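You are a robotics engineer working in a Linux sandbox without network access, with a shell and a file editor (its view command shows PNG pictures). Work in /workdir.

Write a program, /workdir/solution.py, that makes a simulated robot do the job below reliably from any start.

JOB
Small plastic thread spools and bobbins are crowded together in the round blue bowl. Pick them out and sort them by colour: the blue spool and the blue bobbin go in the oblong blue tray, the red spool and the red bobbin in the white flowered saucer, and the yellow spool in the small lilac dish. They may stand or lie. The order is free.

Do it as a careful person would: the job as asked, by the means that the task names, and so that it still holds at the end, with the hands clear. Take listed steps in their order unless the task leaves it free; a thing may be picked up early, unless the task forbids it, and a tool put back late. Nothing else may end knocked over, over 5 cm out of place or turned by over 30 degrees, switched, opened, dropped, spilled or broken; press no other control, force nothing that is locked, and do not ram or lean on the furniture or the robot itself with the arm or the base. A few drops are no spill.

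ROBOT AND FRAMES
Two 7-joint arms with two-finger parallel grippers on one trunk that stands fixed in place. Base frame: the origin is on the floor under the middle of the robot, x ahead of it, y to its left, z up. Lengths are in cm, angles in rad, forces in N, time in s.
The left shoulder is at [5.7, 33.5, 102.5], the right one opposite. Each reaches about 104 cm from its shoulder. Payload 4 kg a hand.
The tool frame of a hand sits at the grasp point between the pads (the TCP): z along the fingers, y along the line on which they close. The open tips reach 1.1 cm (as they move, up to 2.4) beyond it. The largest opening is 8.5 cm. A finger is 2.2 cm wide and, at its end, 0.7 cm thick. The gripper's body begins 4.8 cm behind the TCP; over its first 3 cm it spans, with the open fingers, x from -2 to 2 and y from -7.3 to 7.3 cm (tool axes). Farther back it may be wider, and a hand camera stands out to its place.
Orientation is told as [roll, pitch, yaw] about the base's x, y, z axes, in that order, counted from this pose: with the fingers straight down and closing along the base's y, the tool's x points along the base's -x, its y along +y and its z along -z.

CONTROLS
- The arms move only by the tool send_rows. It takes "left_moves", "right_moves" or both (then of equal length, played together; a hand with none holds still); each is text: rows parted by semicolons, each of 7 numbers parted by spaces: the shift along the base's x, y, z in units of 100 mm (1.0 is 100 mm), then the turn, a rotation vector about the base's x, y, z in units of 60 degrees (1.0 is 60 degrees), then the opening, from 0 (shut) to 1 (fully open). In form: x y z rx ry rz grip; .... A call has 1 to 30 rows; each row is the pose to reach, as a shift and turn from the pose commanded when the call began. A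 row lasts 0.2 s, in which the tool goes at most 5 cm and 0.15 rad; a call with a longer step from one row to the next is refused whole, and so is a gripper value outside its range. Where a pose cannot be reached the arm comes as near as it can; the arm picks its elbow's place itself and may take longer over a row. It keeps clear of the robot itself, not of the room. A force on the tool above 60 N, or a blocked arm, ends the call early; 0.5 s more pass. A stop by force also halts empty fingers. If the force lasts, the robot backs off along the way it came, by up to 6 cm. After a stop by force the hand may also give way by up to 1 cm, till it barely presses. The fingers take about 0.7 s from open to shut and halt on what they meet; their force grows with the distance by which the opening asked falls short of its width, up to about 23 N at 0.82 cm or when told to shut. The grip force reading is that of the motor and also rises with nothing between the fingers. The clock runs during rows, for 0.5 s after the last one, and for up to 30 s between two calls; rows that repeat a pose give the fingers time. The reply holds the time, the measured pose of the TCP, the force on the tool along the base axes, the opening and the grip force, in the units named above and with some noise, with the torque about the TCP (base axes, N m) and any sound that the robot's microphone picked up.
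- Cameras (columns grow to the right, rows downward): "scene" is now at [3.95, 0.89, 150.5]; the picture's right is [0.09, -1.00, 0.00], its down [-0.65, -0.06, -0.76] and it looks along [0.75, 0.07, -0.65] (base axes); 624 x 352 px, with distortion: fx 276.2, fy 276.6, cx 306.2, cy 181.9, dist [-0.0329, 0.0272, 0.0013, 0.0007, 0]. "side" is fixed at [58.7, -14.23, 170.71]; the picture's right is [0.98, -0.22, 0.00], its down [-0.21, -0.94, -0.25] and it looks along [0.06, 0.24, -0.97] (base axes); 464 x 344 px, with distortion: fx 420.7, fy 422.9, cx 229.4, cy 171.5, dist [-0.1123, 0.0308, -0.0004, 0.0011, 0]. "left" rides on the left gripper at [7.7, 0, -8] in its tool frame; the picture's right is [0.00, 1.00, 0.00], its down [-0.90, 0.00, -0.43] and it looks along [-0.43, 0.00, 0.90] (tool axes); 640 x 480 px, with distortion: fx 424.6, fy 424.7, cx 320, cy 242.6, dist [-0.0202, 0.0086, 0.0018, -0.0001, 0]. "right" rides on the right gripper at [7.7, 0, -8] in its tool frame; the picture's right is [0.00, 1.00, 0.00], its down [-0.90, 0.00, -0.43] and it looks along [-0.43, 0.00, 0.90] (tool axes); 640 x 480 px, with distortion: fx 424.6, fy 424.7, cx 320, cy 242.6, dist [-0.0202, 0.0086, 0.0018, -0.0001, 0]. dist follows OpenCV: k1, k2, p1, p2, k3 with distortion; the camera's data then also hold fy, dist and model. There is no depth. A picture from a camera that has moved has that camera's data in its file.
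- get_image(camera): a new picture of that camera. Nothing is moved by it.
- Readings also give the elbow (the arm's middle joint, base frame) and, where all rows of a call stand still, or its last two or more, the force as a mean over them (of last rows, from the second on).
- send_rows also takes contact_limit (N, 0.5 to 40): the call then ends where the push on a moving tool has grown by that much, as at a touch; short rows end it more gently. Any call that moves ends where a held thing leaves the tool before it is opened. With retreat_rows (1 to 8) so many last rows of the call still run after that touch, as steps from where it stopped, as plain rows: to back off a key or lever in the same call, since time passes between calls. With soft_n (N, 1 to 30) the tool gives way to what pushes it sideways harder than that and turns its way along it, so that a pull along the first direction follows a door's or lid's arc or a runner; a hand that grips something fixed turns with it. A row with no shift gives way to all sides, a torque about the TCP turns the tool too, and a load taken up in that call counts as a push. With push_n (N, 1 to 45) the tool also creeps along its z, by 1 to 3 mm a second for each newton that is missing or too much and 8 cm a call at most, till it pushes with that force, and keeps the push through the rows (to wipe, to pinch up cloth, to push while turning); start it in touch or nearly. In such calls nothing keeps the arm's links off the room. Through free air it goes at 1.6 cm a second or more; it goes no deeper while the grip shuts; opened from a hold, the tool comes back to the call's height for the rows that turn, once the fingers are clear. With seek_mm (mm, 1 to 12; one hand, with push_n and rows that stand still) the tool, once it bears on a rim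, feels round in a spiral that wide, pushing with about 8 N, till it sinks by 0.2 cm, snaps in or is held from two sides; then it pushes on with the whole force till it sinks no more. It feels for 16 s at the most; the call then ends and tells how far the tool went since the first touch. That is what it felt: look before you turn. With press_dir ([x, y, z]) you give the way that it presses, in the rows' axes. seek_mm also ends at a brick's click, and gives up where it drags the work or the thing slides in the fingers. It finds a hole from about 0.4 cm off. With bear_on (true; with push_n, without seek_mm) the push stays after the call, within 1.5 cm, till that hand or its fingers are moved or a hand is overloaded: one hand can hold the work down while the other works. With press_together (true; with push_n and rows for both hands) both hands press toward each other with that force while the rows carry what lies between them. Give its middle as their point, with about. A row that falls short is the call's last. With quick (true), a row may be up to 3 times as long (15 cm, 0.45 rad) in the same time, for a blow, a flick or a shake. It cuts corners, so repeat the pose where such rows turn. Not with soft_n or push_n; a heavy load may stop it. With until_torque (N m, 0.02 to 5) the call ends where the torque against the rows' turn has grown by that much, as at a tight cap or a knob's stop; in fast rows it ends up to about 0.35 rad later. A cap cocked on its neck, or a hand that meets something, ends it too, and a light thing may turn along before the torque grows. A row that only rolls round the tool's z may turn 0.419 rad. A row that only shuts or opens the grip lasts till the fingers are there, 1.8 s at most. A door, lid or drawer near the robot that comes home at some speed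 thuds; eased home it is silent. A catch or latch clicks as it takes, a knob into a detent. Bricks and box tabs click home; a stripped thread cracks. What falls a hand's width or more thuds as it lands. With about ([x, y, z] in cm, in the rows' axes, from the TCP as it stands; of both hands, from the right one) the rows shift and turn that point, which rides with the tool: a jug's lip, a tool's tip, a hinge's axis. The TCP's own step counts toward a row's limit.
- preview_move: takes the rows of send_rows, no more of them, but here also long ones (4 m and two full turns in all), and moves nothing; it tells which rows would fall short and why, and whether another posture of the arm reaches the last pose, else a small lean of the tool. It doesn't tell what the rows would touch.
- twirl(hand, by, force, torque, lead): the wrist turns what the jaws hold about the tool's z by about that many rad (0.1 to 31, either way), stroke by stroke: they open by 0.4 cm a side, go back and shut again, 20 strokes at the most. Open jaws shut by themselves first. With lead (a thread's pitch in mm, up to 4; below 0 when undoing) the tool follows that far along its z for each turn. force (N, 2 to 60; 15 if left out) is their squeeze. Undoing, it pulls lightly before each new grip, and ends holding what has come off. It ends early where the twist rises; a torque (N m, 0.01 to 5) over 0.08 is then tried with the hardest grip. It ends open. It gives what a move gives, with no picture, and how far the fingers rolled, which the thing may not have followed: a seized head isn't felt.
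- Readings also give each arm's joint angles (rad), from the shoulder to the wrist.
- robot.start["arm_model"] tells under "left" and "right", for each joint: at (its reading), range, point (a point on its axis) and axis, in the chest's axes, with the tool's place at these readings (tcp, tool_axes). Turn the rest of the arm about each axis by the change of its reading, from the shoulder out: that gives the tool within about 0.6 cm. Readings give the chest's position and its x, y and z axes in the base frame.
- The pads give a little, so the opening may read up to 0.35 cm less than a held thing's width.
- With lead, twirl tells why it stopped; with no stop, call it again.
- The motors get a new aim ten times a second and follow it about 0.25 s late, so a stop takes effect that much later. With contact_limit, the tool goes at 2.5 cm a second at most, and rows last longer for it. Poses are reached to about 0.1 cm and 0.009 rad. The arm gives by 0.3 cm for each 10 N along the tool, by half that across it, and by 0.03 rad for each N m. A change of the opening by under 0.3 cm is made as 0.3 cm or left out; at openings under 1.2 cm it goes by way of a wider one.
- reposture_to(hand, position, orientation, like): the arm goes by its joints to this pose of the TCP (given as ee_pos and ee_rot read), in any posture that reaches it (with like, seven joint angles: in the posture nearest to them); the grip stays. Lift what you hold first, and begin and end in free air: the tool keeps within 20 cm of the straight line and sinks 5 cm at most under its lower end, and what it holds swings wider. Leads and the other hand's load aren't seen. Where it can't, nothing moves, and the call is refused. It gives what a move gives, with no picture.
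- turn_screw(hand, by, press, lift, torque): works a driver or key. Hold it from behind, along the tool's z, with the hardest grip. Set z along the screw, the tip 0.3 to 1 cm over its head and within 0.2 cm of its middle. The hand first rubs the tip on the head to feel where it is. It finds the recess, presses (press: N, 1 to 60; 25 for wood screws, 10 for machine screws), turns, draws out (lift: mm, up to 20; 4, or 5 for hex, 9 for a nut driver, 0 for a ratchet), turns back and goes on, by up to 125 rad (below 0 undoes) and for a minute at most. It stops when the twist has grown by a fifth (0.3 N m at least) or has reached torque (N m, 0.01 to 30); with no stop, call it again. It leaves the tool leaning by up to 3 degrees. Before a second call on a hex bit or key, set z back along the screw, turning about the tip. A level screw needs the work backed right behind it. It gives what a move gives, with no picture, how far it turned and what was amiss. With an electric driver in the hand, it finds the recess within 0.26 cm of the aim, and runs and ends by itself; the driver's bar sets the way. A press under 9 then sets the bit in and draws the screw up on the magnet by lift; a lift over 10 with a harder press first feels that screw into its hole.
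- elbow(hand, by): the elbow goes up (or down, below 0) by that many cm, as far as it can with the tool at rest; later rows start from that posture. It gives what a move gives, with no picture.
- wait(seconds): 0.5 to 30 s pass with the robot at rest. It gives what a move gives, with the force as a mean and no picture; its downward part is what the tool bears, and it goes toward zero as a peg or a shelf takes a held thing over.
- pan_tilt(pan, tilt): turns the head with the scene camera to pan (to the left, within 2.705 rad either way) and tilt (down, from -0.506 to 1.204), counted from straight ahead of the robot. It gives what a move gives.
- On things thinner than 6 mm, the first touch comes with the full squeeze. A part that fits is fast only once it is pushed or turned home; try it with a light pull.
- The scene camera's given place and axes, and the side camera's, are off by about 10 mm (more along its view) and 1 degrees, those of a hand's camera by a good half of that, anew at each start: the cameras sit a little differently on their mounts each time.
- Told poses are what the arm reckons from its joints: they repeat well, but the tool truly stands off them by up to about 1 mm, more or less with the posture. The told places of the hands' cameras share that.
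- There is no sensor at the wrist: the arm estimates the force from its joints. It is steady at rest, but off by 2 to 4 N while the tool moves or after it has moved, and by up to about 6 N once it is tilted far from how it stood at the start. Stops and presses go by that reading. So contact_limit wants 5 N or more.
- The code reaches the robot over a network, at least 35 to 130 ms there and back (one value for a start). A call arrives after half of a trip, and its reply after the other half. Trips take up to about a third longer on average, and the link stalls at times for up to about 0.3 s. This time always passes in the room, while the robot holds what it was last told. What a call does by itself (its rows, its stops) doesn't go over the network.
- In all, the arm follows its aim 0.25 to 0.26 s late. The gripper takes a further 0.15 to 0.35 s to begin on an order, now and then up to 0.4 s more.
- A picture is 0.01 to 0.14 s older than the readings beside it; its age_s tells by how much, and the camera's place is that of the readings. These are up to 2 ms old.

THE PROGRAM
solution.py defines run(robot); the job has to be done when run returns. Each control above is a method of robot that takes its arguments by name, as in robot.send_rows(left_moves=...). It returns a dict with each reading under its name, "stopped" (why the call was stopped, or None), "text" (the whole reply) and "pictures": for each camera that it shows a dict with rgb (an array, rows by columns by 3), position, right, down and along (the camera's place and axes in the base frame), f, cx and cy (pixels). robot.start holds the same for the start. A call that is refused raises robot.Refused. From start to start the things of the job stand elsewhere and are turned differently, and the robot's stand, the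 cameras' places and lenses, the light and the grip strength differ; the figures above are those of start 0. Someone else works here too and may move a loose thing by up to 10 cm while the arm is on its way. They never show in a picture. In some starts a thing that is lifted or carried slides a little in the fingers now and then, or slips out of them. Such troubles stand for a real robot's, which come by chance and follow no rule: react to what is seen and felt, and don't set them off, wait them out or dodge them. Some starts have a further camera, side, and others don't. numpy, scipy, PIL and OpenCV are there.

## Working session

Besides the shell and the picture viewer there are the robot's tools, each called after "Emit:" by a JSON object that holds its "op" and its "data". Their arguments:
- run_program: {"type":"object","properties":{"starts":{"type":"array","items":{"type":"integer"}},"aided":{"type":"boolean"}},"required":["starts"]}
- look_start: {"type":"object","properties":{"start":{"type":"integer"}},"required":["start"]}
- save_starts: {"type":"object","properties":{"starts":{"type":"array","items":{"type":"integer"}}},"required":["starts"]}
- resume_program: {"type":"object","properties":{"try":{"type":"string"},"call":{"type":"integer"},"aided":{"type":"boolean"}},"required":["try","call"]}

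Start 0 reads:
time: 0.0
left_ee_pos: [49.1, 23.34, 101.51]
left_ee_rot: [0.0, -0.002, 0.0]
left_wrist_force: [0.0, 0.0, 0.0]
left_moment: [0.0, 0.0, 0.0]
left_opening: 8.52
left_grip_force: 0.1
left_joint angles: [-0.503, 0.656, -1.274, 1.511, 0.628, 1.438, 2.347]
left_elbow: [27.59, 46.0, 136.2]
right_ee_pos: [50.58, -19.91, 102.62]
right_ee_rot: [0.0, -0.002, 0.0]
right_wrist_force: [0.0, 0.0, 0.0]
right_moment: [0.0, 0.0, 0.0]
right_opening: 8.52
right_grip_force: 0.1
right_joint angles: [-0.262, 0.543, -0.915, 1.41, 0.429, 1.396, 2.485]
right_elbow: [26.29, -39.31, 138.79]
chest position: [0.01, 0.0, 102.48]
chest axes: [[1.0, 0.0, 0.0], [0.0, 1.0, 0.0], [0.0, 0.0, 1.0]]
head pan, tilt: [0.093, 0.712]
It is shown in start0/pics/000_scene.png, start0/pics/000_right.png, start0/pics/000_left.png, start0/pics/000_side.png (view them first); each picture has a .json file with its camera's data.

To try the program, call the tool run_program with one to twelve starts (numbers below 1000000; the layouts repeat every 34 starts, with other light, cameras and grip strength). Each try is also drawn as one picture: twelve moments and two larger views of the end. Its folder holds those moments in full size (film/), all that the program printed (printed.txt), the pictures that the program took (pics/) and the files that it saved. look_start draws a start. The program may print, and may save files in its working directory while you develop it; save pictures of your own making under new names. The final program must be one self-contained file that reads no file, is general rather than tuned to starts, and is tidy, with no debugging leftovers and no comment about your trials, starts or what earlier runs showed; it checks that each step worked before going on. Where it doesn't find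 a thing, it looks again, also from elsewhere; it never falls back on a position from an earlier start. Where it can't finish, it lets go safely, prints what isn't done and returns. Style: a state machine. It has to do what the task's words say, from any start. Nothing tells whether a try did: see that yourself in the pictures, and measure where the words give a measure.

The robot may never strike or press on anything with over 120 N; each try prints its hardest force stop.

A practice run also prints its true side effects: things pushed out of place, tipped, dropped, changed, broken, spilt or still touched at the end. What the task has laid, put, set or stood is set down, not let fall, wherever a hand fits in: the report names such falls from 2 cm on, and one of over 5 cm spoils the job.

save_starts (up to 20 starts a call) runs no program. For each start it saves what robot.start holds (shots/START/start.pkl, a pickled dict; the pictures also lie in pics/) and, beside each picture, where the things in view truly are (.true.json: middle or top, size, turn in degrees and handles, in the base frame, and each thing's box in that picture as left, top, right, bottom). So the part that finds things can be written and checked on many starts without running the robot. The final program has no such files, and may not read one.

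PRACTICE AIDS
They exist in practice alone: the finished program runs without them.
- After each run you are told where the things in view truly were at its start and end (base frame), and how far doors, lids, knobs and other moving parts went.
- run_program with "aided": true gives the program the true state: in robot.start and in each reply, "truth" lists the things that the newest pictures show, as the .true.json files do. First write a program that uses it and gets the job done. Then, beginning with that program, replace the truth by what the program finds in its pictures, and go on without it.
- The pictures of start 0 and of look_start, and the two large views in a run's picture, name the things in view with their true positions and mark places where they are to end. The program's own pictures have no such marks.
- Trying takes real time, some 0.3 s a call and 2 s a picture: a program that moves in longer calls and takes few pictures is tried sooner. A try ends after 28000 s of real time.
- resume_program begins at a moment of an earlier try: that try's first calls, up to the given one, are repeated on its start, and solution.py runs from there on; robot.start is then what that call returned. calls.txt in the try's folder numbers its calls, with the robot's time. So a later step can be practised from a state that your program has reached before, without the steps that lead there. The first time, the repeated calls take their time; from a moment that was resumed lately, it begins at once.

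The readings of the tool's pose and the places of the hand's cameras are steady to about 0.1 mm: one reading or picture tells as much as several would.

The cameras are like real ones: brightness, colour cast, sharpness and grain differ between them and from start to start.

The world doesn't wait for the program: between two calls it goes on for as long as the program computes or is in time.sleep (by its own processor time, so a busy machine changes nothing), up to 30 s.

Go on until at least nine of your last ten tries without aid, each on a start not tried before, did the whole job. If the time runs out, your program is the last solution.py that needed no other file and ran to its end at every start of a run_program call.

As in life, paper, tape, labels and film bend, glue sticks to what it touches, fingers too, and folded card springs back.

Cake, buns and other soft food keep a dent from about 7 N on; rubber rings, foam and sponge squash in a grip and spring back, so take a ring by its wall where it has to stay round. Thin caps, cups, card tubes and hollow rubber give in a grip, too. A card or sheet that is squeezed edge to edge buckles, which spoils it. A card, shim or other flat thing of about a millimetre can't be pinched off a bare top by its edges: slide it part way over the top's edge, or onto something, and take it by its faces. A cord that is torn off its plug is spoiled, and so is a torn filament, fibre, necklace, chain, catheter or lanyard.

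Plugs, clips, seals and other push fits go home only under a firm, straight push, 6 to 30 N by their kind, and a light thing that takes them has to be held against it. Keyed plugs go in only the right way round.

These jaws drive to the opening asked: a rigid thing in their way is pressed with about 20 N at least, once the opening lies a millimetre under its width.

```bash
cd /workdir; ls -laR . | head -50; cat start0/pics/*.json; nproc; python3 -c "import cv2, numpy, scipy; print(cv2.__version__, numpy.__version__, scipy.__version__)"; pip list 2>/dev/null
```

```text
.:
total 16
drwxr-xr-x  4 agent agent 4096 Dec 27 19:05 .
drwxr-xr-x 22 root  root  4096 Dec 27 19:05 ..
drwxr-xr-x  2 agent agent 4096 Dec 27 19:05 pics
drwxr-xr-x  3 agent agent 4096 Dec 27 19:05 start0

./pics:
total 8
drwxr-xr-x 2 agent agent 4096 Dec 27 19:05 .
drwxr-xr-x 4 agent agent 4096 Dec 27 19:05 ..

./start0:
total 12
drwxr-xr-x 3 agent agent 4096 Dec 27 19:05 .
drwxr-xr-x 4 agent agent 4096 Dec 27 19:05 ..
drwxr-xr-x 2 agent agent 4096 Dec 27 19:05 pics

./start0/pics:
total 1216
drwxr-xr-x 2 agent agent   4096 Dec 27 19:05 .
drwxr-xr-x 3 agent agent   4096 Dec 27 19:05 ..
-rw-r--r-- 1 agent agent    272 Jan  1  1970 000_left.json
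-rw-r--r-- 1 agent agent 343488 Jan  1  1970 000_left.png
-rw-r--r-- 1 agent agent    274 Jan  1  1970 000_right.json
-rw-r--r-- 1 agent agent 347272 Jan  1  1970 000_right.png
-rw-r--r-- 1 agent agent    270 Jan  1  1970 000_scene.json
-rw-r--r-- 1 agent agent 281613 Jan  1  1970 000_scene.png
-rw-r--r-- 1 agent agent    274 Jan  1  1970 000_side.json
-rw-r--r-- 1 agent agent 244028 Jan  1  1970 000_side.png
{"position": [41.41, 23.23, 109.44], "right": [-0.0007, 1.0, -0.0005], "down": [0.902, 0.0009, 0.4317], "along": [0.4317, -0.0001, -0.902], "f": 424.6, "cx": 320.0, "cy": 242.6, "fy": 424.7, "dist": [-0.0202, 0.0086, 0.0018, -0.0001, 0], "model": "radial", "age_s": 0.043}{"position": [42.82, -19.97, 110.58], "right": [0.0003, 1.0, -0.0007], "down": [0.9018, 0.0001, 0.4322], "along": [0.4322, -0.0007, -0.9018], "f": 424.6, "cx": 320.0, "cy": 242.6, "fy": 424.7, "dist": [-0.0202, 0.0086, 0.0018, -0.0001, 0], "model": "radial", "age_s": 0.055}{"position": [3.95, 0.89, 150.5], "right": [0.093, -0.9957, 0.0], "down": [-0.6504, -0.0607, -0.7571], "along": [0.7539, 0.0704, -0.6533], "f": 276.2, "cx": 306.2, "cy": 181.9, "fy": 276.6, "dist": [-0.0329, 0.0272, 0.0013, 0.0007, 0], "model": "radial", "age_s": 0.036}{"position": [58.7, -14.23, 170.71], "right": [0.9751, -0.2218, 0.0], "down": [-0.2147, -0.944, -0.2507], "along": [0.0556, 0.2445, -0.9681], "f": 420.7, "cx": 229.4, "cy": 171.5, "fy": 422.9, "dist": [-0.1123, 0.0308, -0.0004, 0.0011, 0], "model": "radial", "age_s": 0.082}2
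4.12.0 2.3.5 1.16.1
```

View /workdir/start0/pics/000_scene.png

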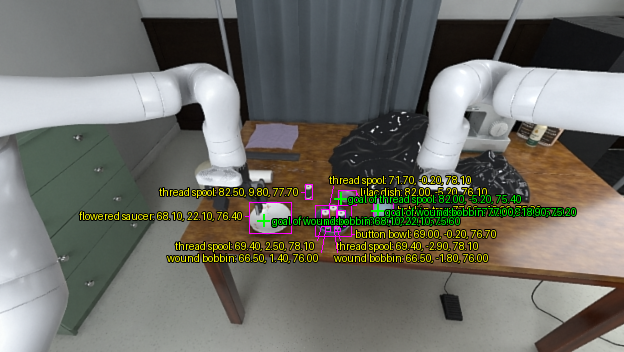

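View /workdir/start0/pics/000_right.png

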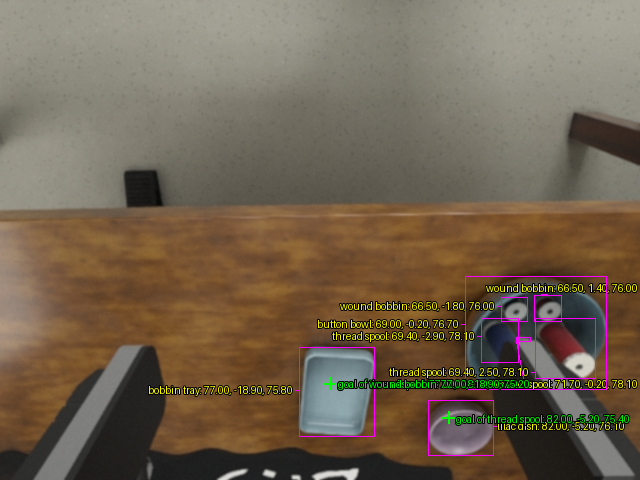

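View /workdir/start0/pics/000_left.png

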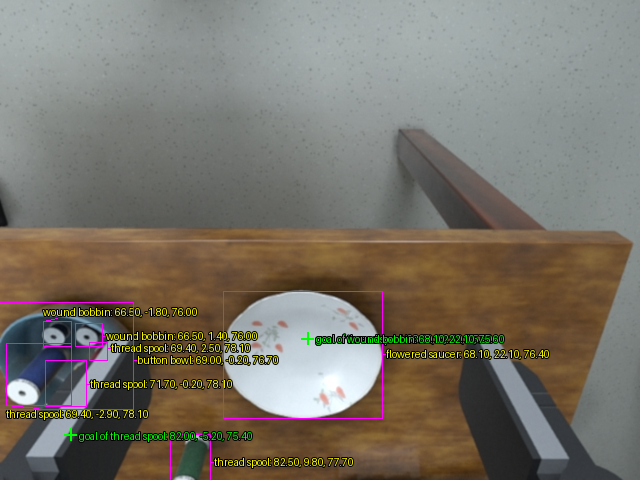

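View /workdir/start0/pics/000_side.png

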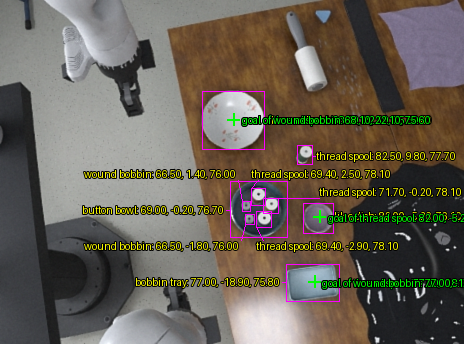

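Emit:
{"op": "save_starts", "data": {"starts": [0,1,2,3,4,5,6,7,8,9,10,11,12,13,14,15,16,17,18,19]}}

```text
shots/0: start.pkl, pics/000_scene.true.json, pics/000_right.true.json, pics/000_left.true.json, pics/000_side.true.json
shots/1: start.pkl, pics/000_scene.true.json, pics/000_right.true.json, pics/000_left.true.json, pics/000_side.true.json
shots/2: start.pkl, pics/000_scene.true.json, pics/000_right.true.json, pics/000_left.true.json, pics/000_side.true.json
shots/3: start.pkl, pics/000_scene.true.json, pics/000_right.true.json, pics/000_left.true.json, pics/000_side.true.json
shots/4: start.pkl, pics/000_scene.true.json, pics/000_right.true.json, pics/000_left.true.json, pics/000_side.true.json
shots/5: start.pkl, pics/000_scene.true.json, pics/000_right.true.json, pics/000_left.true.json, pics/000_side.true.json
shots/6: start.pkl, pics/000_scene.true.json, pics/000_right.true.json, pics/000_left.true.json, pics/000_side.true.json
shots/7: start.pkl, pics/000_scene.true.json, pics/000_right.true.json, pics/000_left.true.json, pics/000_side.true.json
shots/8: start.pkl, pics/000_scene.true.json, pics/000_right.true.json, pics/000_left.true.json, pics/000_side.true.json
shots/9: start.pkl, pics/000_scene.true.json, pics/000_right.true.json, pics/000_left.true.json, pics/000_side.true.json
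shots/10: start.pkl, pics/000_scene.true.json, pics/000_right.true.json, pics/000_left.true.json, pics/000_side.true.json
shots/11: start.pkl, pics/000_scene.true.json, pics/000_right.true.json, pics/000_left.true.json, pics/000_side.true.json
shots/12: start.pkl, pics/000_scene.true.json, pics/000_right.true.json, pics/000_left.true.json, pics/000_side.true.json
shots/13: start.pkl, pics/000_scene.true.json, pics/000_right.true.json, pics/000_left.true.json, pics/000_side.true.json
shots/14: start.pkl, pics/000_scene.true.json, pics/000_right.true.json, pics/000_left.true.json, pics/000_side.true.json
shots/15: start.pkl, pics/000_scene.true.json, pics/000_right.true.json, pics/000_left.true.json, pics/000_side.true.json
shots/16: start.pkl, pics/000_scene.true.json, pics/000_right.true.json, pics/000_left.true.json, pics/000_side.true.json
shots/17: start.pkl, pics/000_scene.true.json, pics/000_right.true.json, pics/000_left.true.json, pics/000_side.true.json
shots/18: start.pkl, pics/000_scene.true.json, pics/000_right.true.json, pics/000_left.true.json, pics/000_side.true.json
shots/19: start.pkl, pics/000_scene.true.json, pics/000_right.true.json, pics/000_left.true.json, pics/000_side.true.json
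```

```bash
cd /workdir; ls -R shots/0; cat shots/0/pics/000_scene.true.json; echo; python3 -c "
import pickle
d=pickle.load(open('shots/0/start.pkl','rb'))
for k,v in d.items():
    if k=='pictures':
        for c,p in v.items(): print(c,{a:(b if a!='rgb' else b.shape) for a,b in p.items()})
    else: print(k,repr(v))
"
```

```text
shots/0:
pics
start.pkl

shots/0/pics:
000_left.json
000_left.png
000_left.true.json
000_right.json
000_right.png
000_right.true.json
000_scene.json
000_scene.png
000_scene.true.json
000_side.json
000_side.png
000_side.true.json
{"time_s": 0.0, "things": [{"name": "thread spool", "centre": [69.4, -2.9, 78.1], "size": [2.7, 2.7, 5.5], "yaw": -90.0, "tilt": 0, "foot_top_z": [75.4, 80.9], "box": [336, 210, 345, 226]}, {"name": "bobbin tray", "top": [77.0, -18.9, 75.2], "size": [6.2, 10.2], "yaw": -96.0}, {"name": "thread spool", "centre": [69.4, 2.5, 78.1], "size": [2.7, 2.7, 5.5], "yaw": -90.0, "tilt": 0, "foot_top_z": [75.4, 80.9], "box": [321, 209, 329, 226]}, {"name": "pin saucer", "top": [68.1, 22.1, 75.6], "size": [8.0, 8.0], "yaw": -75.0}, {"name": "thread spool", "centre": [71.7, -0.2, 78.1], "size": [2.7, 2.7, 5.5], "yaw": -90.0, "tilt": 0, "foot_top_z": [75.4, 80.9], "box": [329, 205, 337, 220]}, {"name": "lilac dish", "top": [82.0, -5.2, 75.4], "size": [4.4, 4.4], "yaw": -90.0}, {"name": "wound bobbin", "centre": [66.5, -1.8, 76.0], "size": [2.0, 2.0, 1.2], "yaw": -90.0, "tilt": 0, "foot_top_z": [75.4, 76.6], "box": [334, 225, 340, 231]}, {"name": "wound bobbin", "centre": [66.5, 1.4, 76.0], "size": [2.0, 2.0, 1.2], "yaw": -90.0, "tilt": 0, "foot_top_z": [75.4, 76.6], "box": [325, 225, 330, 231]}, {"name": "flowered saucer", "centre": [68.1, 22.1, 76.4], "size": [14.8, 14.8, 2.8], "yaw": -75.0, "tilt": 0, "foot_top_z": [75.0, 77.8],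 "box": [249, 202, 291, 233]}, {"name": "button bowl", "centre": [69.0, -0.2, 76.7], "size": [12.8, 12.5, 3.3], "yaw": -90.0, "tilt": 0, "foot_top_z": [75.0, 78.3], "box": [315, 205, 351, 236]}, {"name": "bobbin tray", "centre": [77.0, -18.9, 75.8], "size": [7.0, 11.0, 1.6], "yaw": -96.0, "tilt": 0, "foot_top_z": [75.0, 76.6], "box": [373, 198, 393, 223]}, {"name": "thread spool", "centre": [82.5, 9.8, 77.7], "size": [2.7, 2.7, 5.5], "yaw": -90.0, "tilt": 0, "foot_top_z": [75.0, 80.5], "box": [305, 184, 312, 199]}, {"name": "lilac dish", "centre": [82.0, -5.2, 76.1], "size": [6.9, 6.7, 2.1], "yaw": -90.0, "tilt": 0, "foot_top_z": [75.0, 77.1], "box": [338, 190, 356, 205]}]}
stopped None
text 'time: 0.0\nleft_ee_pos: [49.1, 23.34, 101.51]\nleft_ee_rot: [0.0, -0.002, 0.0]\nleft_wrist_force: [0.0, 0.0, 0.0]\nleft_moment: [0.0, 0.0, 0.0]\nleft_opening: 8.52\nleft_grip_force: 0.1\nleft_joint angles: [-0.503, 0.656, -1.274, 1.511, 0.628, 1.438, 2.347]\nleft_elbow: [27.59, 46.0, 136.2]\nright_ee_pos: [50.58, -19.91, 102.62]\nright_ee_rot: [0.0, -0.002, 0.0]\nright_wrist_force: [0.0, 0.0, 0.0]\nright_moment: [0.0, 0.0, 0.0]\nright_opening: 8.52\nright_grip_force: 0.1\nright_joint angles: [-0.262, 0.543, -0.915, 1.41, 0.429, 1.396, 2.485]\nright_elbow: [26.29, -39.31, 138.79]\nchest position: [0.01, 0.0, 102.48]\nchest axes: [[1.0, 0.0, 0.0], [0.0, 1.0, 0.0], [0.0, 0.0, 1.0]]\nhead pan, tilt: [0.093, 0.712]'
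time 0.0
left_ee_pos [49.1, 23.34, 101.51]
left_ee_rot [0.0, -0.002, 0.0]
left_wrist_force [0.0, 0.0, 0.0]
left_moment [0.0, 0.0, 0.0]
left_opening 8.52
left_grip_force 0.1
left_joint angles [-0.503, 0.656, -1.274, 1.511, 0.628, 1.438, 2.347]
left_elbow [27.59, 46.0, 136.2]
right_ee_pos [50.58, -19.91, 102.62]
right_ee_rot [0.0, -0.002, 0.0]
right_wrist_force [0.0, 0.0, 0.0]
right_moment [0.0, 0.0, 0.0]
right_opening 8.52
right_grip_force 0.1
right_joint angles [-0.262, 0.543, -0.915, 1.41, 0.429, 1.396, 2.485]
right_elbow [26.29, -39.31, 138.79]
chest position [0.01, 0.0, 102.48]
chest axes [[1.0, 0.0, 0.0], [0.0, 1.0, 0.0], [0.0, 0.0, 1.0]]
head pan, tilt [0.093, 0.712]
scene {'position': array([  3.95,   0.89, 150.5 ]), 'right': array([ 0.093 , -0.9957,  0.    ]), 'down': array([-0.6504, -0.0607, -0.7571]), 'along': array([ 0.7539,  0.0704, -0.6533]), 'f': 276.2, 'cx': 306.2, 'cy': 181.9, 'fy': 276.6, 'dist': array([-0.0329,  0.0272,  0.0013,  0.0007,  0.    ]), 'model': 'radial', 'age_s': 0.036, 'rgb': (352, 624, 3)}
right {'position': array([ 42.82, -19.97, 110.58]), 'right': array([ 3.e-04,  1.e+00, -7.e-04]), 'down': array([9.018e-01, 1.000e-04, 4.322e-01]), 'along': array([ 4.322e-01, -7.000e-04, -9.018e-01]), 'f': 424.6, 'cx': 320.0, 'cy': 242.6, 'fy': 424.7, 'dist': array([-0.0202,  0.0086,  0.0018, -0.0001,  0.    ]), 'model': 'radial', 'age_s': 0.055, 'rgb': (480, 640, 3)}
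left {'position': array([ 41.41,  23.23, 109.44]), 'right': array([-7.e-04,  1.e+00, -5.e-04]), 'down': array([9.020e-01, 9.000e-04, 4.317e-01]), 'along': array([ 4.317e-01, -1.000e-04, -9.020e-01]), 'f': 424.6, 'cx': 320.0, 'cy': 242.6, 'fy': 424.7, 'dist': array([-0.0202,  0.0086,  0.0018, -0.0001,  0.    ]), 'model': 'radial', 'age_s': 0.043, 'rgb': (480, 640, 3)}
side {'position': array([ 58.7 , -14.23, 170.71]), 'right': array([ 0.9751, -0.2218,  0.    ]), 'down': array([-0.2147, -0.944 , -0.2507]), 'along': array([ 0.0556,  0.2445, -0.9681]), 'f': 420.7, 'cx': 229.4, 'cy': 171.5, 'fy': 422.9, 'dist': array([-0.1123,  0.0308, -0.0004,  0.0011,  0.    ]), 'model': 'radial', 'age_s': 0.082, 'rgb': (344, 464, 3)}
arm_model {'left': {'at': [-0.50318, 0.65555, -1.27374, 1.51146, 0.62902, 1.43815, 2.34712], 'range': [[-3.05433, 3.05433], [-2.19911, 2.19911], [-3.05433, 3.05433], [0.03491, 2.53073], [-3.05433, 3.05433], [-2.04204, 2.04204], [-3.05433, 3.05433]], 'point': [[6.0, 33.0, -12.84], [5.74, 33.47, 0.0], [16.67, 40.21, 16.68], [27.57, 46.0, 33.73], [41.72, 30.87, 31.37], [49.07, 23.37, 29.98], [49.07, 23.34, 13.23]], 'axis': [[0.0, 0.0, -1.0], [-0.4823, 0.876, 0.0], [0.534, 0.2939, 0.7928], [0.5229, 0.622, -0.5828], [0.6949, -0.7071, -0.1311], [0.7133, 0.7009, 0.0005], [0.0011, -0.0005, -1.0]], 'slides': [False, False, False, False, False, False, False], 'tcp': [49.09, 23.34, -0.97], 'tool_axes': [[-1.0, -0.0004, -0.0011], [-0.0004, 1.0, -0.0005], [0.0011, -0.0005, -1.0]]}, 'right': {'at': [-0.26232, 0.5421, -0.9149, 1.41005, 0.42953, 1.39574, 2.485], 'range': [[-3.05433, 3.05433], [-2.19911, 2.19911], [-3.05433, 3.05433], [0.03491, 2.53073], [-3.05433, 3.05433], [-2.04204, 2.04204], [-3.05433, 3.05433]], 'point': [[6.0, -33.0, -12.84], [5.86, -33.52, 0.0], [16.18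, -36.95, 18.02], [26.35, -39.28, 36.3], [42.3, -26.28, 32.95], [50.56, -19.9, 31.11], [50.57, -19.9, 14.36]], 'axis': [[0.0, 0.0, 1.0], [0.2593, 0.9658, 0.0], [-0.4983, 0.1338, -0.8566], [-0.4975, 0.7651, 0.4089], [-0.7807, -0.6004, 0.1735], [-0.6098, 0.7926, -0.0014], [-0.0014, 0.0007, 1.0]], 'slides': [False, False, False, False, False, False, False], 'tcp': [50.59, -19.91, 0.16], 'tool_axes': [[-1.0, 0.0008, -0.0014], [0.0008, 1.0, -0.0007], [0.0014, -0.0007, -1.0]]}}
```

```bash
cd /workdir; cat > /tmp/ls.py <<'E'
import json,glob,sys,pickle
for s in map(int,sys.argv[1:]):
    th={}
    for f in glob.glob(f'shots/{s}/pics/*.true.json'):
        for t in json.load(open(f))['things']:
            if 'centre' in t: th[(t['name'],tuple(t['centre']))]=t
    d=pickle.load(open(f'shots/{s}/start.pkl','rb'))
    print('---',s,list(d['pictures']),d['left_ee_pos'],d['right_ee_pos'],d['chest position'],d['head pan, tilt'],d['pictures']['scene']['position'],d['pictures']['left']['f'],d['pictures']['left']['rgb'].shape)
    for k in sorted(th):
        t=th[k]; print('  ',t['name'],t['centre'],t['size'],t['yaw'],t['tilt'],t['foot_top_z'])
E
python3 /tmp/ls.py $(seq 0 19)
```

```text
--- 0 ['scene', 'right', 'left', 'side'] [49.1, 23.34, 101.51] [50.58, -19.91, 102.62] [0.01, 0.0, 102.48] [0.093, 0.712] [  3.95   0.89 150.5 ] 424.6 (480, 640, 3)
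   bobbin tray [77.0, -18.9, 75.8] [7.0, 11.0, 1.6] -96.0 0 [75.0, 76.6]
   button bowl [69.0, -0.2, 76.7] [12.8, 12.5, 3.3] -90.0 0 [75.0, 78.3]
   flowered saucer [68.1, 22.1, 76.4] [14.8, 14.8, 2.8] -75.0 0 [75.0, 77.8]
   lilac dish [82.0, -5.2, 76.1] [6.9, 6.7, 2.1] -90.0 0 [75.0, 77.1]
   thread spool [69.4, -2.9, 78.1] [2.7, 2.7, 5.5] -90.0 0 [75.4, 80.9]
   thread spool [69.4, 2.5, 78.1] [2.7, 2.7, 5.5] -90.0 0 [75.4, 80.9]
   thread spool [71.7, -0.2, 78.1] [2.7, 2.7, 5.5] -90.0 0 [75.4, 80.9]
   thread spool [82.5, 9.8, 77.7] [2.7, 2.7, 5.5] -90.0 0 [75.0, 80.5]
   wound bobbin [66.5, -1.8, 76.0] [2.0, 2.0, 1.2] -90.0 0 [75.4, 76.6]
   wound bobbin [66.5, 1.4, 76.0] [2.0, 2.0, 1.2] -90.0 0 [75.4, 76.6]
--- 1 ['scene', 'right', 'left', 'side'] [49.82, 21.7, 104.15] [41.13, -20.55, 107.86] [-0.0, -0.0, 102.47] [0.197, 0.663] [  4.03   1.93 150.98] 424.6 (480, 640, 3)
   bobbin tray [70.0, -23.8, 75.8] [7.0, 11.0, 1.6] 16.0 0 [75.0, 76.6]
   button bowl [64.0, -5.2, 76.7] [12.8, 12.5, 3.3] -90.0 0 [75.0, 78.3]
   flowered saucer [66.9, 19.6, 76.4] [14.8, 14.8, 2.8] 110.0 0 [75.0, 77.8]
   lint roller [85.0, 32.0, 77.6] [21.7, 5.1, 5.1] -87.0 0 [75.0, 80.1]
   thread spool [64.4, -7.9, 78.1] [2.7, 2.7, 5.5] -90.0 0 [75.4, 80.9]
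   thread spool [64.4, -2.5, 78.1] [2.7, 2.7, 5.5] -90.0 0 [75.4, 80.9]
   thread spool [66.7, -5.2, 78.1] [2.7, 2.7, 5.5] -90.0 0 [75.4, 80.9]
   thread spool [77.5, 4.8, 77.7] [2.7, 2.7, 5.5] -90.0 0 [75.0, 80.5]
   wound bobbin [61.5, -6.8, 76.0] [2.0, 2.0, 1.2] -90.0 0 [75.4, 76.6]
   wound bobbin [61.5, -3.6, 76.0] [2.0, 2.0, 1.2] -90.0 0 [75.4, 76.6]
--- 2 ['scene', 'right', 'left', 'side'] [41.16, 20.5, 108.55] [44.04, -13.07, 108.94] [0.0, -0.0, 102.48] [-0.229, 1.025] [  1.8   -1.72 147.79] 424.6 (480, 640, 3)
   bobbin tray [67.8, -13.6, 75.8] [7.0, 11.0, 1.6] 50.0 0 [75.0, 76.6]
   button bowl [64.0, 4.8, 76.7] [12.8, 12.5, 3.3] -90.0 0 [75.0, 78.3]
   flowered saucer [65.1, 30.9, 76.4] [14.8, 14.8, 2.8] 71.0 0 [75.0, 77.8]
   thread spool [64.4, 2.1, 78.1] [2.7, 2.7, 5.5] -90.0 0 [75.4, 80.9]
   thread spool [64.4, 7.5, 78.1] [2.7, 2.7, 5.5] -90.0 0 [75.4, 80.9]
   thread spool [66.7, 4.8, 78.1] [2.7, 2.7, 5.5] -90.0 0 [75.4, 80.9]
   wound bobbin [61.5, 3.2, 76.0] [2.0, 2.0, 1.2] -90.0 0 [75.4, 76.6]
   wound bobbin [61.5, 6.4, 76.0] [2.0, 2.0, 1.2] -90.0 0 [75.4, 76.6]
--- 3 ['scene', 'right', 'left', 'side'] [43.28, 15.62, 106.47] [42.51, -17.58, 109.63] [0.01, -0.01, 102.5] [0.347, 0.639] [  3.74   3.39 151.22] 424.6 (480, 640, 3)
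   button bowl [69.0, -0.2, 76.7] [12.8, 12.5, 3.3] -90.0 0 [75.0, 78.3]
   flowered saucer [75.9, 20.7, 76.4] [14.8, 14.8, 2.8] -174.0 0 [75.0, 77.8]
   thread spool [69.4, -2.9, 78.1] [2.7, 2.7, 5.5] -90.0 0 [75.4, 80.9]
   thread spool [69.4, 2.5, 78.1] [2.7, 2.7, 5.5] -90.0 0 [75.4, 80.9]
   thread spool [71.7, -0.2, 78.1] [2.7, 2.7, 5.5] -90.0 0 [75.4, 80.9]
   wound bobbin [66.5, -1.8, 76.0] [2.0, 2.0, 1.2] -90.0 0 [75.4, 76.6]
   wound bobbin [66.5, 1.4, 76.0] [2.0, 2.0, 1.2] -90.0 0 [75.4, 76.6]
--- 4 ['scene', 'right', 'left', 'side'] [45.54, 29.65, 107.89] [43.17, -15.8, 105.4] [0.0, -0.0, 102.48] [0.344, 0.651] [  3.7    3.34 151.1 ] 424.6 (480, 640, 3)
   bobbin tray [69.8, -11.2, 75.8] [7.0, 11.0, 1.6] -79.0 0 [75.0, 76.6]
   button bowl [64.0, 4.8, 76.7] [12.8, 12.5, 3.3] -90.0 0 [75.0, 78.3]
   flowered saucer [66.2, 30.3, 76.4] [14.8, 14.8, 2.8] -165.0 0 [75.0, 77.8]
   thread spool [64.4, 2.1, 78.1] [2.7, 2.7, 5.5] -90.0 0 [75.4, 80.9]
   thread spool [64.4, 7.5, 78.1] [2.7, 2.7, 5.5] -90.0 0 [75.4, 80.9]
   thread spool [66.7, 4.8, 78.1] [2.7, 2.7, 5.5] -90.0 0 [75.4, 80.9]
   wound bobbin [61.5, 3.2, 76.0] [2.0, 2.0, 1.2] -90.0 0 [75.4, 76.6]
   wound bobbin [61.5, 6.4, 76.0] [2.0, 2.0, 1.2] -90.0 0 [75.4, 76.6]
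--- 5 ['scene', 'right', 'left', 'side'] [48.77, 24.0, 100.53] [41.9, -19.09, 108.44] [-0.01, -0.01, 102.48] [0.162, 0.794] [  3.43   1.48 149.73] 424.6 (480, 640, 3)
   bobbin tray [70.0, -16.9, 75.8] [7.0, 11.0, 1.6] 155.0 0 [75.0, 76.6]
   button bowl [64.0, 4.8, 76.7] [12.8, 12.5, 3.3] -90.0 0 [75.0, 78.3]
   flowered saucer [64.2, 26.8, 76.4] [14.8, 14.8, 2.8] 166.0 0 [75.0, 77.8]
   lilac dish [77.0, -0.2, 76.1] [6.9, 6.7, 2.1] -90.0 0 [75.0, 77.1]
   thread spool [64.4, 2.1, 78.1] [2.7, 2.7, 5.5] -90.0 0 [75.4, 80.9]
   thread spool [64.4, 7.5, 78.1] [2.7, 2.7, 5.5] -90.0 0 [75.4, 80.9]
   thread spool [66.7, 4.8, 78.1] [2.7, 2.7, 5.5] -90.0 0 [75.4, 80.9]
   thread spool [77.5, 14.8, 77.7] [2.7, 2.7, 5.5] -90.0 0 [75.0, 80.5]
   wound bobbin [61.5, 3.2, 76.0] [2.0, 2.0, 1.2] -90.0 0 [75.4, 76.6]
   wound bobbin [61.5, 6.4, 76.0] [2.0, 2.0, 1.2] -90.0 0 [75.4, 76.6]
--- 6 ['scene', 'right', 'left', 'side'] [49.09, 23.34, 101.79] [48.64, -24.32, 102.35] [0.0, 0.0, 102.5] [0.382, 0.892] [  2.33   3.19 148.88] 424.6 (480, 640, 3)
   bobbin tray [77.5, -21.6, 75.8] [7.0, 11.0, 1.6] -8.0 0 [75.0, 76.6]
   button bowl [69.0, -0.2, 76.7] [12.8, 12.5, 3.3] -90.0 0 [75.0, 78.3]
   flowered saucer [70.5, 23.1, 76.4] [14.8, 14.8, 2.8] -121.0 0 [75.0, 77.8]
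   thread spool [69.4, -2.9, 78.1] [2.7, 2.7, 5.5] -90.0 0 [75.4, 80.9]
   thread spool [69.4, 2.5, 78.1] [2.7, 2.7, 5.5] -90.0 0 [75.4, 80.9]
   thread spool [71.7, -0.2, 78.1] [2.7, 2.7, 5.5] -90.0 0 [75.4, 80.9]
   thread spool [82.5, 9.8, 77.7] [2.7, 2.7, 5.5] -90.0 0 [75.0, 80.5]
   wound bobbin [66.5, -1.8, 76.0] [2.0, 2.0, 1.2] -90.0 0 [75.4, 76.6]
   wound bobbin [66.5, 1.4, 76.0] [2.0, 2.0, 1.2] -90.0 0 [75.4, 76.6]
--- 7 ['scene', 'right', 'left', 'side'] [43.9, 13.6, 104.5] [49.27, -22.87, 100.44] [0.01, 0.01, 102.49] [-0.023, 0.593] [  4.51  -0.23 151.67] 424.6 (480, 640, 3)
   bobbin tray [76.9, -27.8, 75.8] [7.0, 11.0, 1.6] 45.0 0 [75.0, 76.6]
   button bowl [74.0, -5.2, 76.7] [12.8, 12.5, 3.3] -90.0 0 [75.0, 78.3]
   flowered saucer [77.6, 18.0, 76.4] [14.8, 14.8, 2.8] -28.0 0 [75.0, 77.8]
   thread spool [74.4, -7.9, 78.1] [2.7, 2.7, 5.5] -90.0 0 [75.4, 80.9]
   thread spool [74.4, -2.5, 78.1] [2.7, 2.7, 5.5] -90.0 0 [75.4, 80.9]
   thread spool [76.7, -5.2, 78.1] [2.7, 2.7, 5.5] -90.0 0 [75.4, 80.9]
   wound bobbin [71.5, -6.8, 76.0] [2.0, 2.0, 1.2] -90.0 0 [75.4, 76.6]
   wound bobbin [71.5, -3.6, 76.0] [2.0, 2.0, 1.2] -90.0 0 [75.4, 76.6]
--- 8 ['scene', 'right', 'left', 'side'] [44.53, 11.5, 109.16] [45.75, -29.39, 105.28] [0.0, -0.01, 102.48] [0.295, 0.853] [  2.82   2.56 149.21] 424.6 (480, 640, 3)
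   bobbin tray [75.3, -28.2, 75.8] [7.0, 11.0, 1.6] -40.0 0 [75.0, 76.6]
   button bowl [69.0, -5.2, 76.7] [12.8, 12.5, 3.3] -90.0 0 [75.0, 78.3]
   flowered saucer [69.4, 14.4, 76.4] [14.8, 14.8, 2.8] 11.0 0 [75.0, 77.8]
   thread spool [69.4, -7.9, 78.1] [2.7, 2.7, 5.5] -90.0 0 [75.4, 80.9]
   thread spool [69.4, -2.5, 78.1] [2.7, 2.7, 5.5] -90.0 0 [75.4, 80.9]
   thread spool [71.7, -5.2, 78.1] [2.7, 2.7, 5.5] -90.0 0 [75.4, 80.9]
   wound bobbin [66.5, -6.8, 76.0] [2.0, 2.0, 1.2] -90.0 0 [75.4, 76.6]
   wound bobbin [66.5, -3.6, 76.0] [2.0, 2.0, 1.2] -90.0 0 [75.4, 76.6]
--- 9 ['scene', 'right', 'left', 'side'] [50.57, 19.85, 104.65] [43.44, -15.24, 108.74] [0.01, 0.0, 102.48] [0.375, 0.721] [  3.29   3.49 150.43] 424.6 (480, 640, 3)
   bobbin tray [64.3, -14.5, 75.8] [7.0, 11.0, 1.6] -94.0 0 [75.0, 76.6]
   button bowl [64.0, 4.8, 76.7] [12.8, 12.5, 3.3] -90.0 0 [75.0, 78.3]
   flowered saucer [67.3, 21.0, 76.4] [14.8, 14.8, 2.8] -179.0 0 [75.0, 77.8]
   thread spool [64.4, 2.1, 78.1] [2.7, 2.7, 5.5] -90.0 0 [75.4, 80.9]
   thread spool [64.4, 7.5, 78.1] [2.7, 2.7, 5.5] -90.0 0 [75.4, 80.9]
   thread spool [66.7, 4.8, 78.1] [2.7, 2.7, 5.5] -90.0 0 [75.4, 80.9]
   thread spool [77.5, 14.8, 77.7] [2.7, 2.7, 5.5] -90.0 0 [75.0, 80.5]
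   wound bobbin [61.5, 3.2, 76.0] [2.0, 2.0, 1.2] -90.0 0 [75.4, 76.6]
   wound bobbin [61.5, 6.4, 76.0] [2.0, 2.0, 1.2] -90.0 0 [75.4, 76.6]
--- 10 ['scene', 'right', 'left', 'side'] [50.71, 19.36, 101.08] [45.86, -29.24, 102.8] [0.0, 0.0, 102.49] [-0.19, 0.841] [  3.11  -1.68 149.31] 424.6 (480, 640, 3)
   bobbin tray [72.2, -24.6, 75.8] [7.0, 11.0, 1.6] 55.0 0 [75.0, 76.6]
   button bowl [69.0, -5.2, 76.7] [12.8, 12.5, 3.3] -90.0 0 [75.0, 78.3]
   flowered saucer [75.5, 20.9, 76.4] [14.8, 14.8, 2.8] 113.0 0 [75.0, 77.8]
   thread spool [69.4, -7.9, 78.1] [2.7, 2.7, 5.5] -90.0 0 [75.4, 80.9]
   thread spool [69.4, -2.5, 78.1] [2.7, 2.7, 5.5] -90.0 0 [75.4, 80.9]
   thread spool [71.7, -5.2, 78.1] [2.7, 2.7, 5.5] -90.0 0 [75.4, 80.9]
   thread spool [82.5, 4.8, 77.7] [2.7, 2.7, 5.5] -90.0 0 [75.0, 80.5]
   wound bobbin [66.5, -6.8, 76.0] [2.0, 2.0, 1.2] -90.0 0 [75.4, 76.6]
   wound bobbin [66.5, -3.6, 76.0] [2.0, 2.0, 1.2] -90.0 0 [75.4, 76.6]
--- 11 ['scene', 'right', 'left', 'side'] [48.99, 23.52, 106.18] [50.98, -18.83, 104.79] [0.01, 0.01, 102.47] [-0.106, 1.028] [  1.93  -0.8  147.77] 424.6 (480, 640, 3)
   bobbin tray [70.4, -26.9, 75.8] [7.0, 11.0, 1.6] 21.0 0 [75.0, 76.6]
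   button bowl [64.0, -0.2, 76.7] [12.8, 12.5, 3.3] -90.0 0 [75.0, 78.3]
   flowered saucer [64.2, 18.5, 76.4] [14.8, 14.8, 2.8] -94.0 0 [75.0, 77.8]
   lilac dish [77.0, -5.2, 76.1] [6.9, 6.7, 2.1] -90.0 0 [75.0, 77.1]
   thread spool [64.4, -2.9, 78.1] [2.7, 2.7, 5.5] -90.0 0 [75.4, 80.9]
   thread spool [64.4, 2.5, 78.1] [2.7, 2.7, 5.5] -90.0 0 [75.4, 80.9]
   thread spool [66.7, -0.2, 78.1] [2.7, 2.7, 5.5] -90.0 0 [75.4, 80.9]
   thread spool [77.5, 9.8, 77.7] [2.7, 2.7, 5.5] -90.0 0 [75.0, 80.5]
   wound bobbin [61.5, -1.8, 76.0] [2.0, 2.0, 1.2] -90.0 0 [75.4, 76.6]
   wound bobbin [61.5, 1.4, 76.0] [2.0, 2.0, 1.2] -90.0 0 [75.4, 76.6]
--- 12 ['scene', 'right', 'left', 'side'] [48.4, 24.66, 107.53] [50.52, -20.0, 99.75] [0.0, -0.01, 102.49] [-0.195, 0.607] [  4.26  -1.96 151.55] 424.6 (480, 640, 3)
   bobbin tray [76.0, -14.7, 75.8] [7.0, 11.0, 1.6] 172.0 0 [75.0, 76.6]
   button bowl [74.0, -0.2, 76.7] [12.8, 12.5, 3.3] -90.0 0 [75.0, 78.3]
   flowered saucer [80.1, 27.8, 76.4] [14.8, 14.8, 2.8] -9.0 0 [75.0, 77.8]
   thread spool [74.4, -2.9, 78.1] [2.7, 2.7, 5.5] -90.0 0 [75.4, 80.9]
   thread spool [74.4, 2.5, 78.1] [2.7, 2.7, 5.5] -90.0 0 [75.4, 80.9]
   thread spool [76.7, -0.2, 78.1] [2.7, 2.7, 5.5] -90.0 0 [75.4, 80.9]
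   wound bobbin [71.5, -1.8, 76.0] [2.0, 2.0, 1.2] -90.0 0 [75.4, 76.6]
   wound bobbin [71.5, 1.4, 76.0] [2.0, 2.0, 1.2] -90.0 0 [75.4, 76.6]
--- 13 ['scene', 'right', 'left', 'side'] [43.2, 15.74, 105.77] [49.1, -23.25, 102.02] [-0.0, 0.01, 102.48] [0.3, 0.574] [  4.21   3.03 151.83] 424.6 (480, 640, 3)
   bobbin tray [78.6, -20.1, 75.8] [7.0, 11.0, 1.6] 163.0 0 [75.0, 76.6]
   button bowl [74.0, -0.2, 76.7] [12.8, 12.5, 3.3] -90.0 0 [75.0, 78.3]
   thread spool [74.4, -2.9, 78.1] [2.7, 2.7, 5.5] -90.0 0 [75.4, 80.9]
   thread spool [74.4, 2.5, 78.1] [2.7, 2.7, 5.5] -90.0 0 [75.4, 80.9]
   thread spool [76.7, -0.2, 78.1] [2.7, 2.7, 5.5] -90.0 0 [75.4, 80.9]
   wound bobbin [71.5, -1.8, 76.0] [2.0, 2.0, 1.2] -90.0 0 [75.4, 76.6]
   wound bobbin [71.5, 1.4, 76.0] [2.0, 2.0, 1.2] -90.0 0 [75.4, 76.6]
--- 14 ['scene', 'right', 'left', 'side'] [49.27, 22.92, 99.03] [51.04, -18.68, 101.13] [-0.02, -0.0, 102.47] [0.003, 0.695] [4.0800e+00 4.0000e-02 1.5068e+02] 424.6 (480, 640, 3)
   bobbin tray [78.1, -17.3, 75.8] [7.0, 11.0, 1.6] 73.0 0 [75.0, 76.6]
   button bowl [69.0, -0.2, 76.7] [12.8, 12.5, 3.3] -90.0 0 [75.0, 78.3]
   flowered saucer [74.0, 27.9, 76.4] [14.8, 14.8, 2.8] 160.0 0 [75.0, 77.8]
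   lilac dish [82.0, -5.2, 76.1] [6.9, 6.7, 2.1] -90.0 0 [75.0, 77.1]
   thread spool [69.4, -2.9, 78.1] [2.7, 2.7, 5.5] -90.0 0 [75.4, 80.9]
   thread spool [69.4, 2.5, 78.1] [2.7, 2.7, 5.5] -90.0 0 [75.4, 80.9]
   thread spool [71.7, -0.2, 78.1] [2.7, 2.7, 5.5] -90.0 0 [75.4, 80.9]
   thread spool [82.5, 9.8, 77.7] [2.7, 2.7, 5.5] -90.0 0 [75.0, 80.5]
   wound bobbin [66.5, -1.8, 76.0] [2.0, 2.0, 1.2] -90.0 0 [75.4, 76.6]
   wound bobbin [66.5, 1.4, 76.0] [2.0, 2.0, 1.2] -90.0 0 [75.4, 76.6]
--- 15 ['scene', 'right', 'left', 'side'] [49.48, 22.41, 99.31] [43.13, -15.91, 109.33] [-0.01, 0.0, 102.48] [0.37, 0.803] [  2.89   3.28 149.66] 424.6 (480, 640, 3)
   button bowl [74.0, -0.2, 76.7] [12.8, 12.5, 3.3] -90.0 0 [75.0, 78.3]
   flowered saucer [74.2, 21.5, 76.4] [14.8, 14.8, 2.8] 173.0 0 [75.0, 77.8]
   thread spool [74.4, -2.9, 78.1] [2.7, 2.7, 5.5] -90.0 0 [75.4, 80.9]
   thread spool [74.4, 2.5, 78.1] [2.7, 2.7, 5.5] -90.0 0 [75.4, 80.9]
   thread spool [76.7, -0.2, 78.1] [2.7, 2.7, 5.5] -90.0 0 [75.4, 80.9]
   wound bobbin [71.5, -1.8, 76.0] [2.0, 2.0, 1.2] -90.0 0 [75.4, 76.6]
   wound bobbin [71.5, 1.4, 76.0] [2.0, 2.0, 1.2] -90.0 0 [75.4, 76.6]
--- 16 ['scene', 'right', 'left', 'side'] [42.07, 18.41, 107.54] [51.24, -18.07, 98.61] [-0.01, -0.01, 102.48] [0.077, 0.756] [  3.74   0.72 150.1 ] 424.6 (480, 640, 3)
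   bobbin tray [73.3, -8.4, 75.8] [7.0, 11.0, 1.6] 75.0 0 [75.0, 76.6]
   button bowl [64.0, 4.8, 76.7] [12.8, 12.5, 3.3] -90.0 0 [75.0, 78.3]
   flowered saucer [63.3, 28.9, 76.4] [14.8, 14.8, 2.8] -104.0 0 [75.0, 77.8]
   lilac dish [75.5, 2.1, 76.1] [6.9, 6.7, 2.1] -78.0 0 [75.0, 77.1]
   thread spool [64.4, 2.1, 78.1] [2.7, 2.7, 5.5] -90.0 0 [75.4, 80.9]
   thread spool [64.4, 7.5, 78.1] [2.7, 2.7, 5.5] -90.0 0 [75.4, 80.9]
   thread spool [66.7, 4.8, 78.1] [2.7, 2.7, 5.5] -90.0 0 [75.4, 80.9]
   wound bobbin [61.5, 3.2, 76.0] [2.0, 2.0, 1.2] -90.0 0 [75.4, 76.6]
   wound bobbin [61.5, 6.4, 76.0] [2.0, 2.0, 1.2] -90.0 0 [75.4, 76.6]
--- 17 ['scene', 'right', 'left', 'side'] [51.51, 17.3, 104.33] [43.78, -14.12, 109.34] [0.02, -0.0, 102.46] [0.319, 0.836] [  2.84   2.8  149.35] 424.6 (480, 640, 3)
   button bowl [74.0, -0.2, 76.7] [12.8, 12.5, 3.3] -90.0 0 [75.0, 78.3]
   flowered saucer [75.8, 21.0, 76.4] [14.8, 14.8, 2.8] -105.0 0 [75.0, 77.8]
   thread spool [74.4, -2.9, 78.1] [2.7, 2.7, 5.5] -90.0 0 [75.4, 80.9]
   thread spool [74.4, 2.5, 78.1] [2.7, 2.7, 5.5] -90.0 0 [75.4, 80.9]
   thread spool [76.7, -0.2, 78.1] [2.7, 2.7, 5.5] -90.0 0 [75.4, 80.9]
   wound bobbin [71.5, -1.8, 76.0] [2.0, 2.0, 1.2] -90.0 0 [75.4, 76.6]
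   wound bobbin [71.5, 1.4, 76.0] [2.0, 2.0, 1.2] -90.0 0 [75.4, 76.6]
--- 18 ['scene', 'right', 'left', 'side'] [43.23, 15.74, 109.43] [49.6, -22.26, 101.16] [-0.02, 0.0, 102.47] [-0.295, 0.763] [  3.32  -2.71 150.03] 424.6 (480, 640, 3)
   bobbin tray [75.6, -29.2, 75.8] [7.0, 11.0, 1.6] -148.0 0 [75.0, 76.6]
   button bowl [69.0, -5.2, 76.7] [12.8, 12.5, 3.3] -90.0 0 [75.0, 78.3]
   flowered saucer [71.0, 12.8, 76.4] [14.8, 14.8, 2.8] -90.0 0 [75.0, 77.8]
   lilac dish [82.5, -14.1, 76.1] [6.9, 6.7, 2.1] 177.0 0 [75.0, 77.1]
   thread spool [69.4, -7.9, 78.1] [2.7, 2.7, 5.5] -90.0 0 [75.4, 80.9]
   thread spool [69.4, -2.5, 78.1] [2.7, 2.7, 5.5] -90.0 0 [75.4, 80.9]
   thread spool [71.7, -5.2, 78.1] [2.7, 2.7, 5.5] -90.0 0 [75.4, 80.9]
   wound bobbin [66.5, -6.8, 76.0] [2.0, 2.0, 1.2] -90.0 0 [75.4, 76.6]
   wound bobbin [66.5, -3.6, 76.0] [2.0, 2.0, 1.2] -90.0 0 [75.4, 76.6]
--- 19 ['scene', 'right', 'left', 'side'] [43.05, 15.95, 105.67] [41.91, -18.94, 108.82] [0.0, 0.01, 102.47] [-0.117, 0.675] [  4.1   -1.14 150.87] 424.6 (480, 640, 3)
   button bowl [69.0, -0.2, 76.7] [12.8, 12.5, 3.3] -90.0 0 [75.0, 78.3]
   thread spool [69.4, -2.9, 78.1] [2.7, 2.7, 5.5] -90.0 0 [75.4, 80.9]
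   thread spool [69.4, 2.5, 78.1] [2.7, 2.7, 5.5] -90.0 0 [75.4, 80.9]
   thread spool [71.7, -0.2, 78.1] [2.7, 2.7, 5.5] -90.0 0 [75.4, 80.9]
   wound bobbin [66.5, -1.8, 76.0] [2.0, 2.0, 1.2] -90.0 0 [75.4, 76.6]
   wound bobbin [66.5, 1.4, 76.0] [2.0, 2.0, 1.2] -90.0 0 [75.4, 76.6]
```

```bash
cd /workdir; cat > /tmp/mont.py <<'E'
import pickle,sys,cv2,numpy as np
cam=sys.argv[1]; out=sys.argv[2]; cols=int(sys.argv[3])
ims=[]
for s in map(int,sys.argv[4:]):
    d=pickle.load(open(f'shots/{s}/start.pkl','rb'))
    if cam not in d['pictures']: continue
    im=d['pictures'][cam]['rgb'][:,:,::-1].copy()
    if ims: im=cv2.resize(im,ims[0].shape[1::-1])
    cv2.putText(im,str(s),(5,25),0,0.9,(0,255,255),2)
    ims.append(im)
while len(ims)%cols: ims.append(ims[0]*0)
cv2.imwrite(out,np.vstack([np.hstack(ims[i:i+cols]) for i in range(0,len(ims),cols)]))
E
python3 /tmp/mont.py scene /tmp/m1.png 3 $(seq 0 11)
```

```text
(no output)
```

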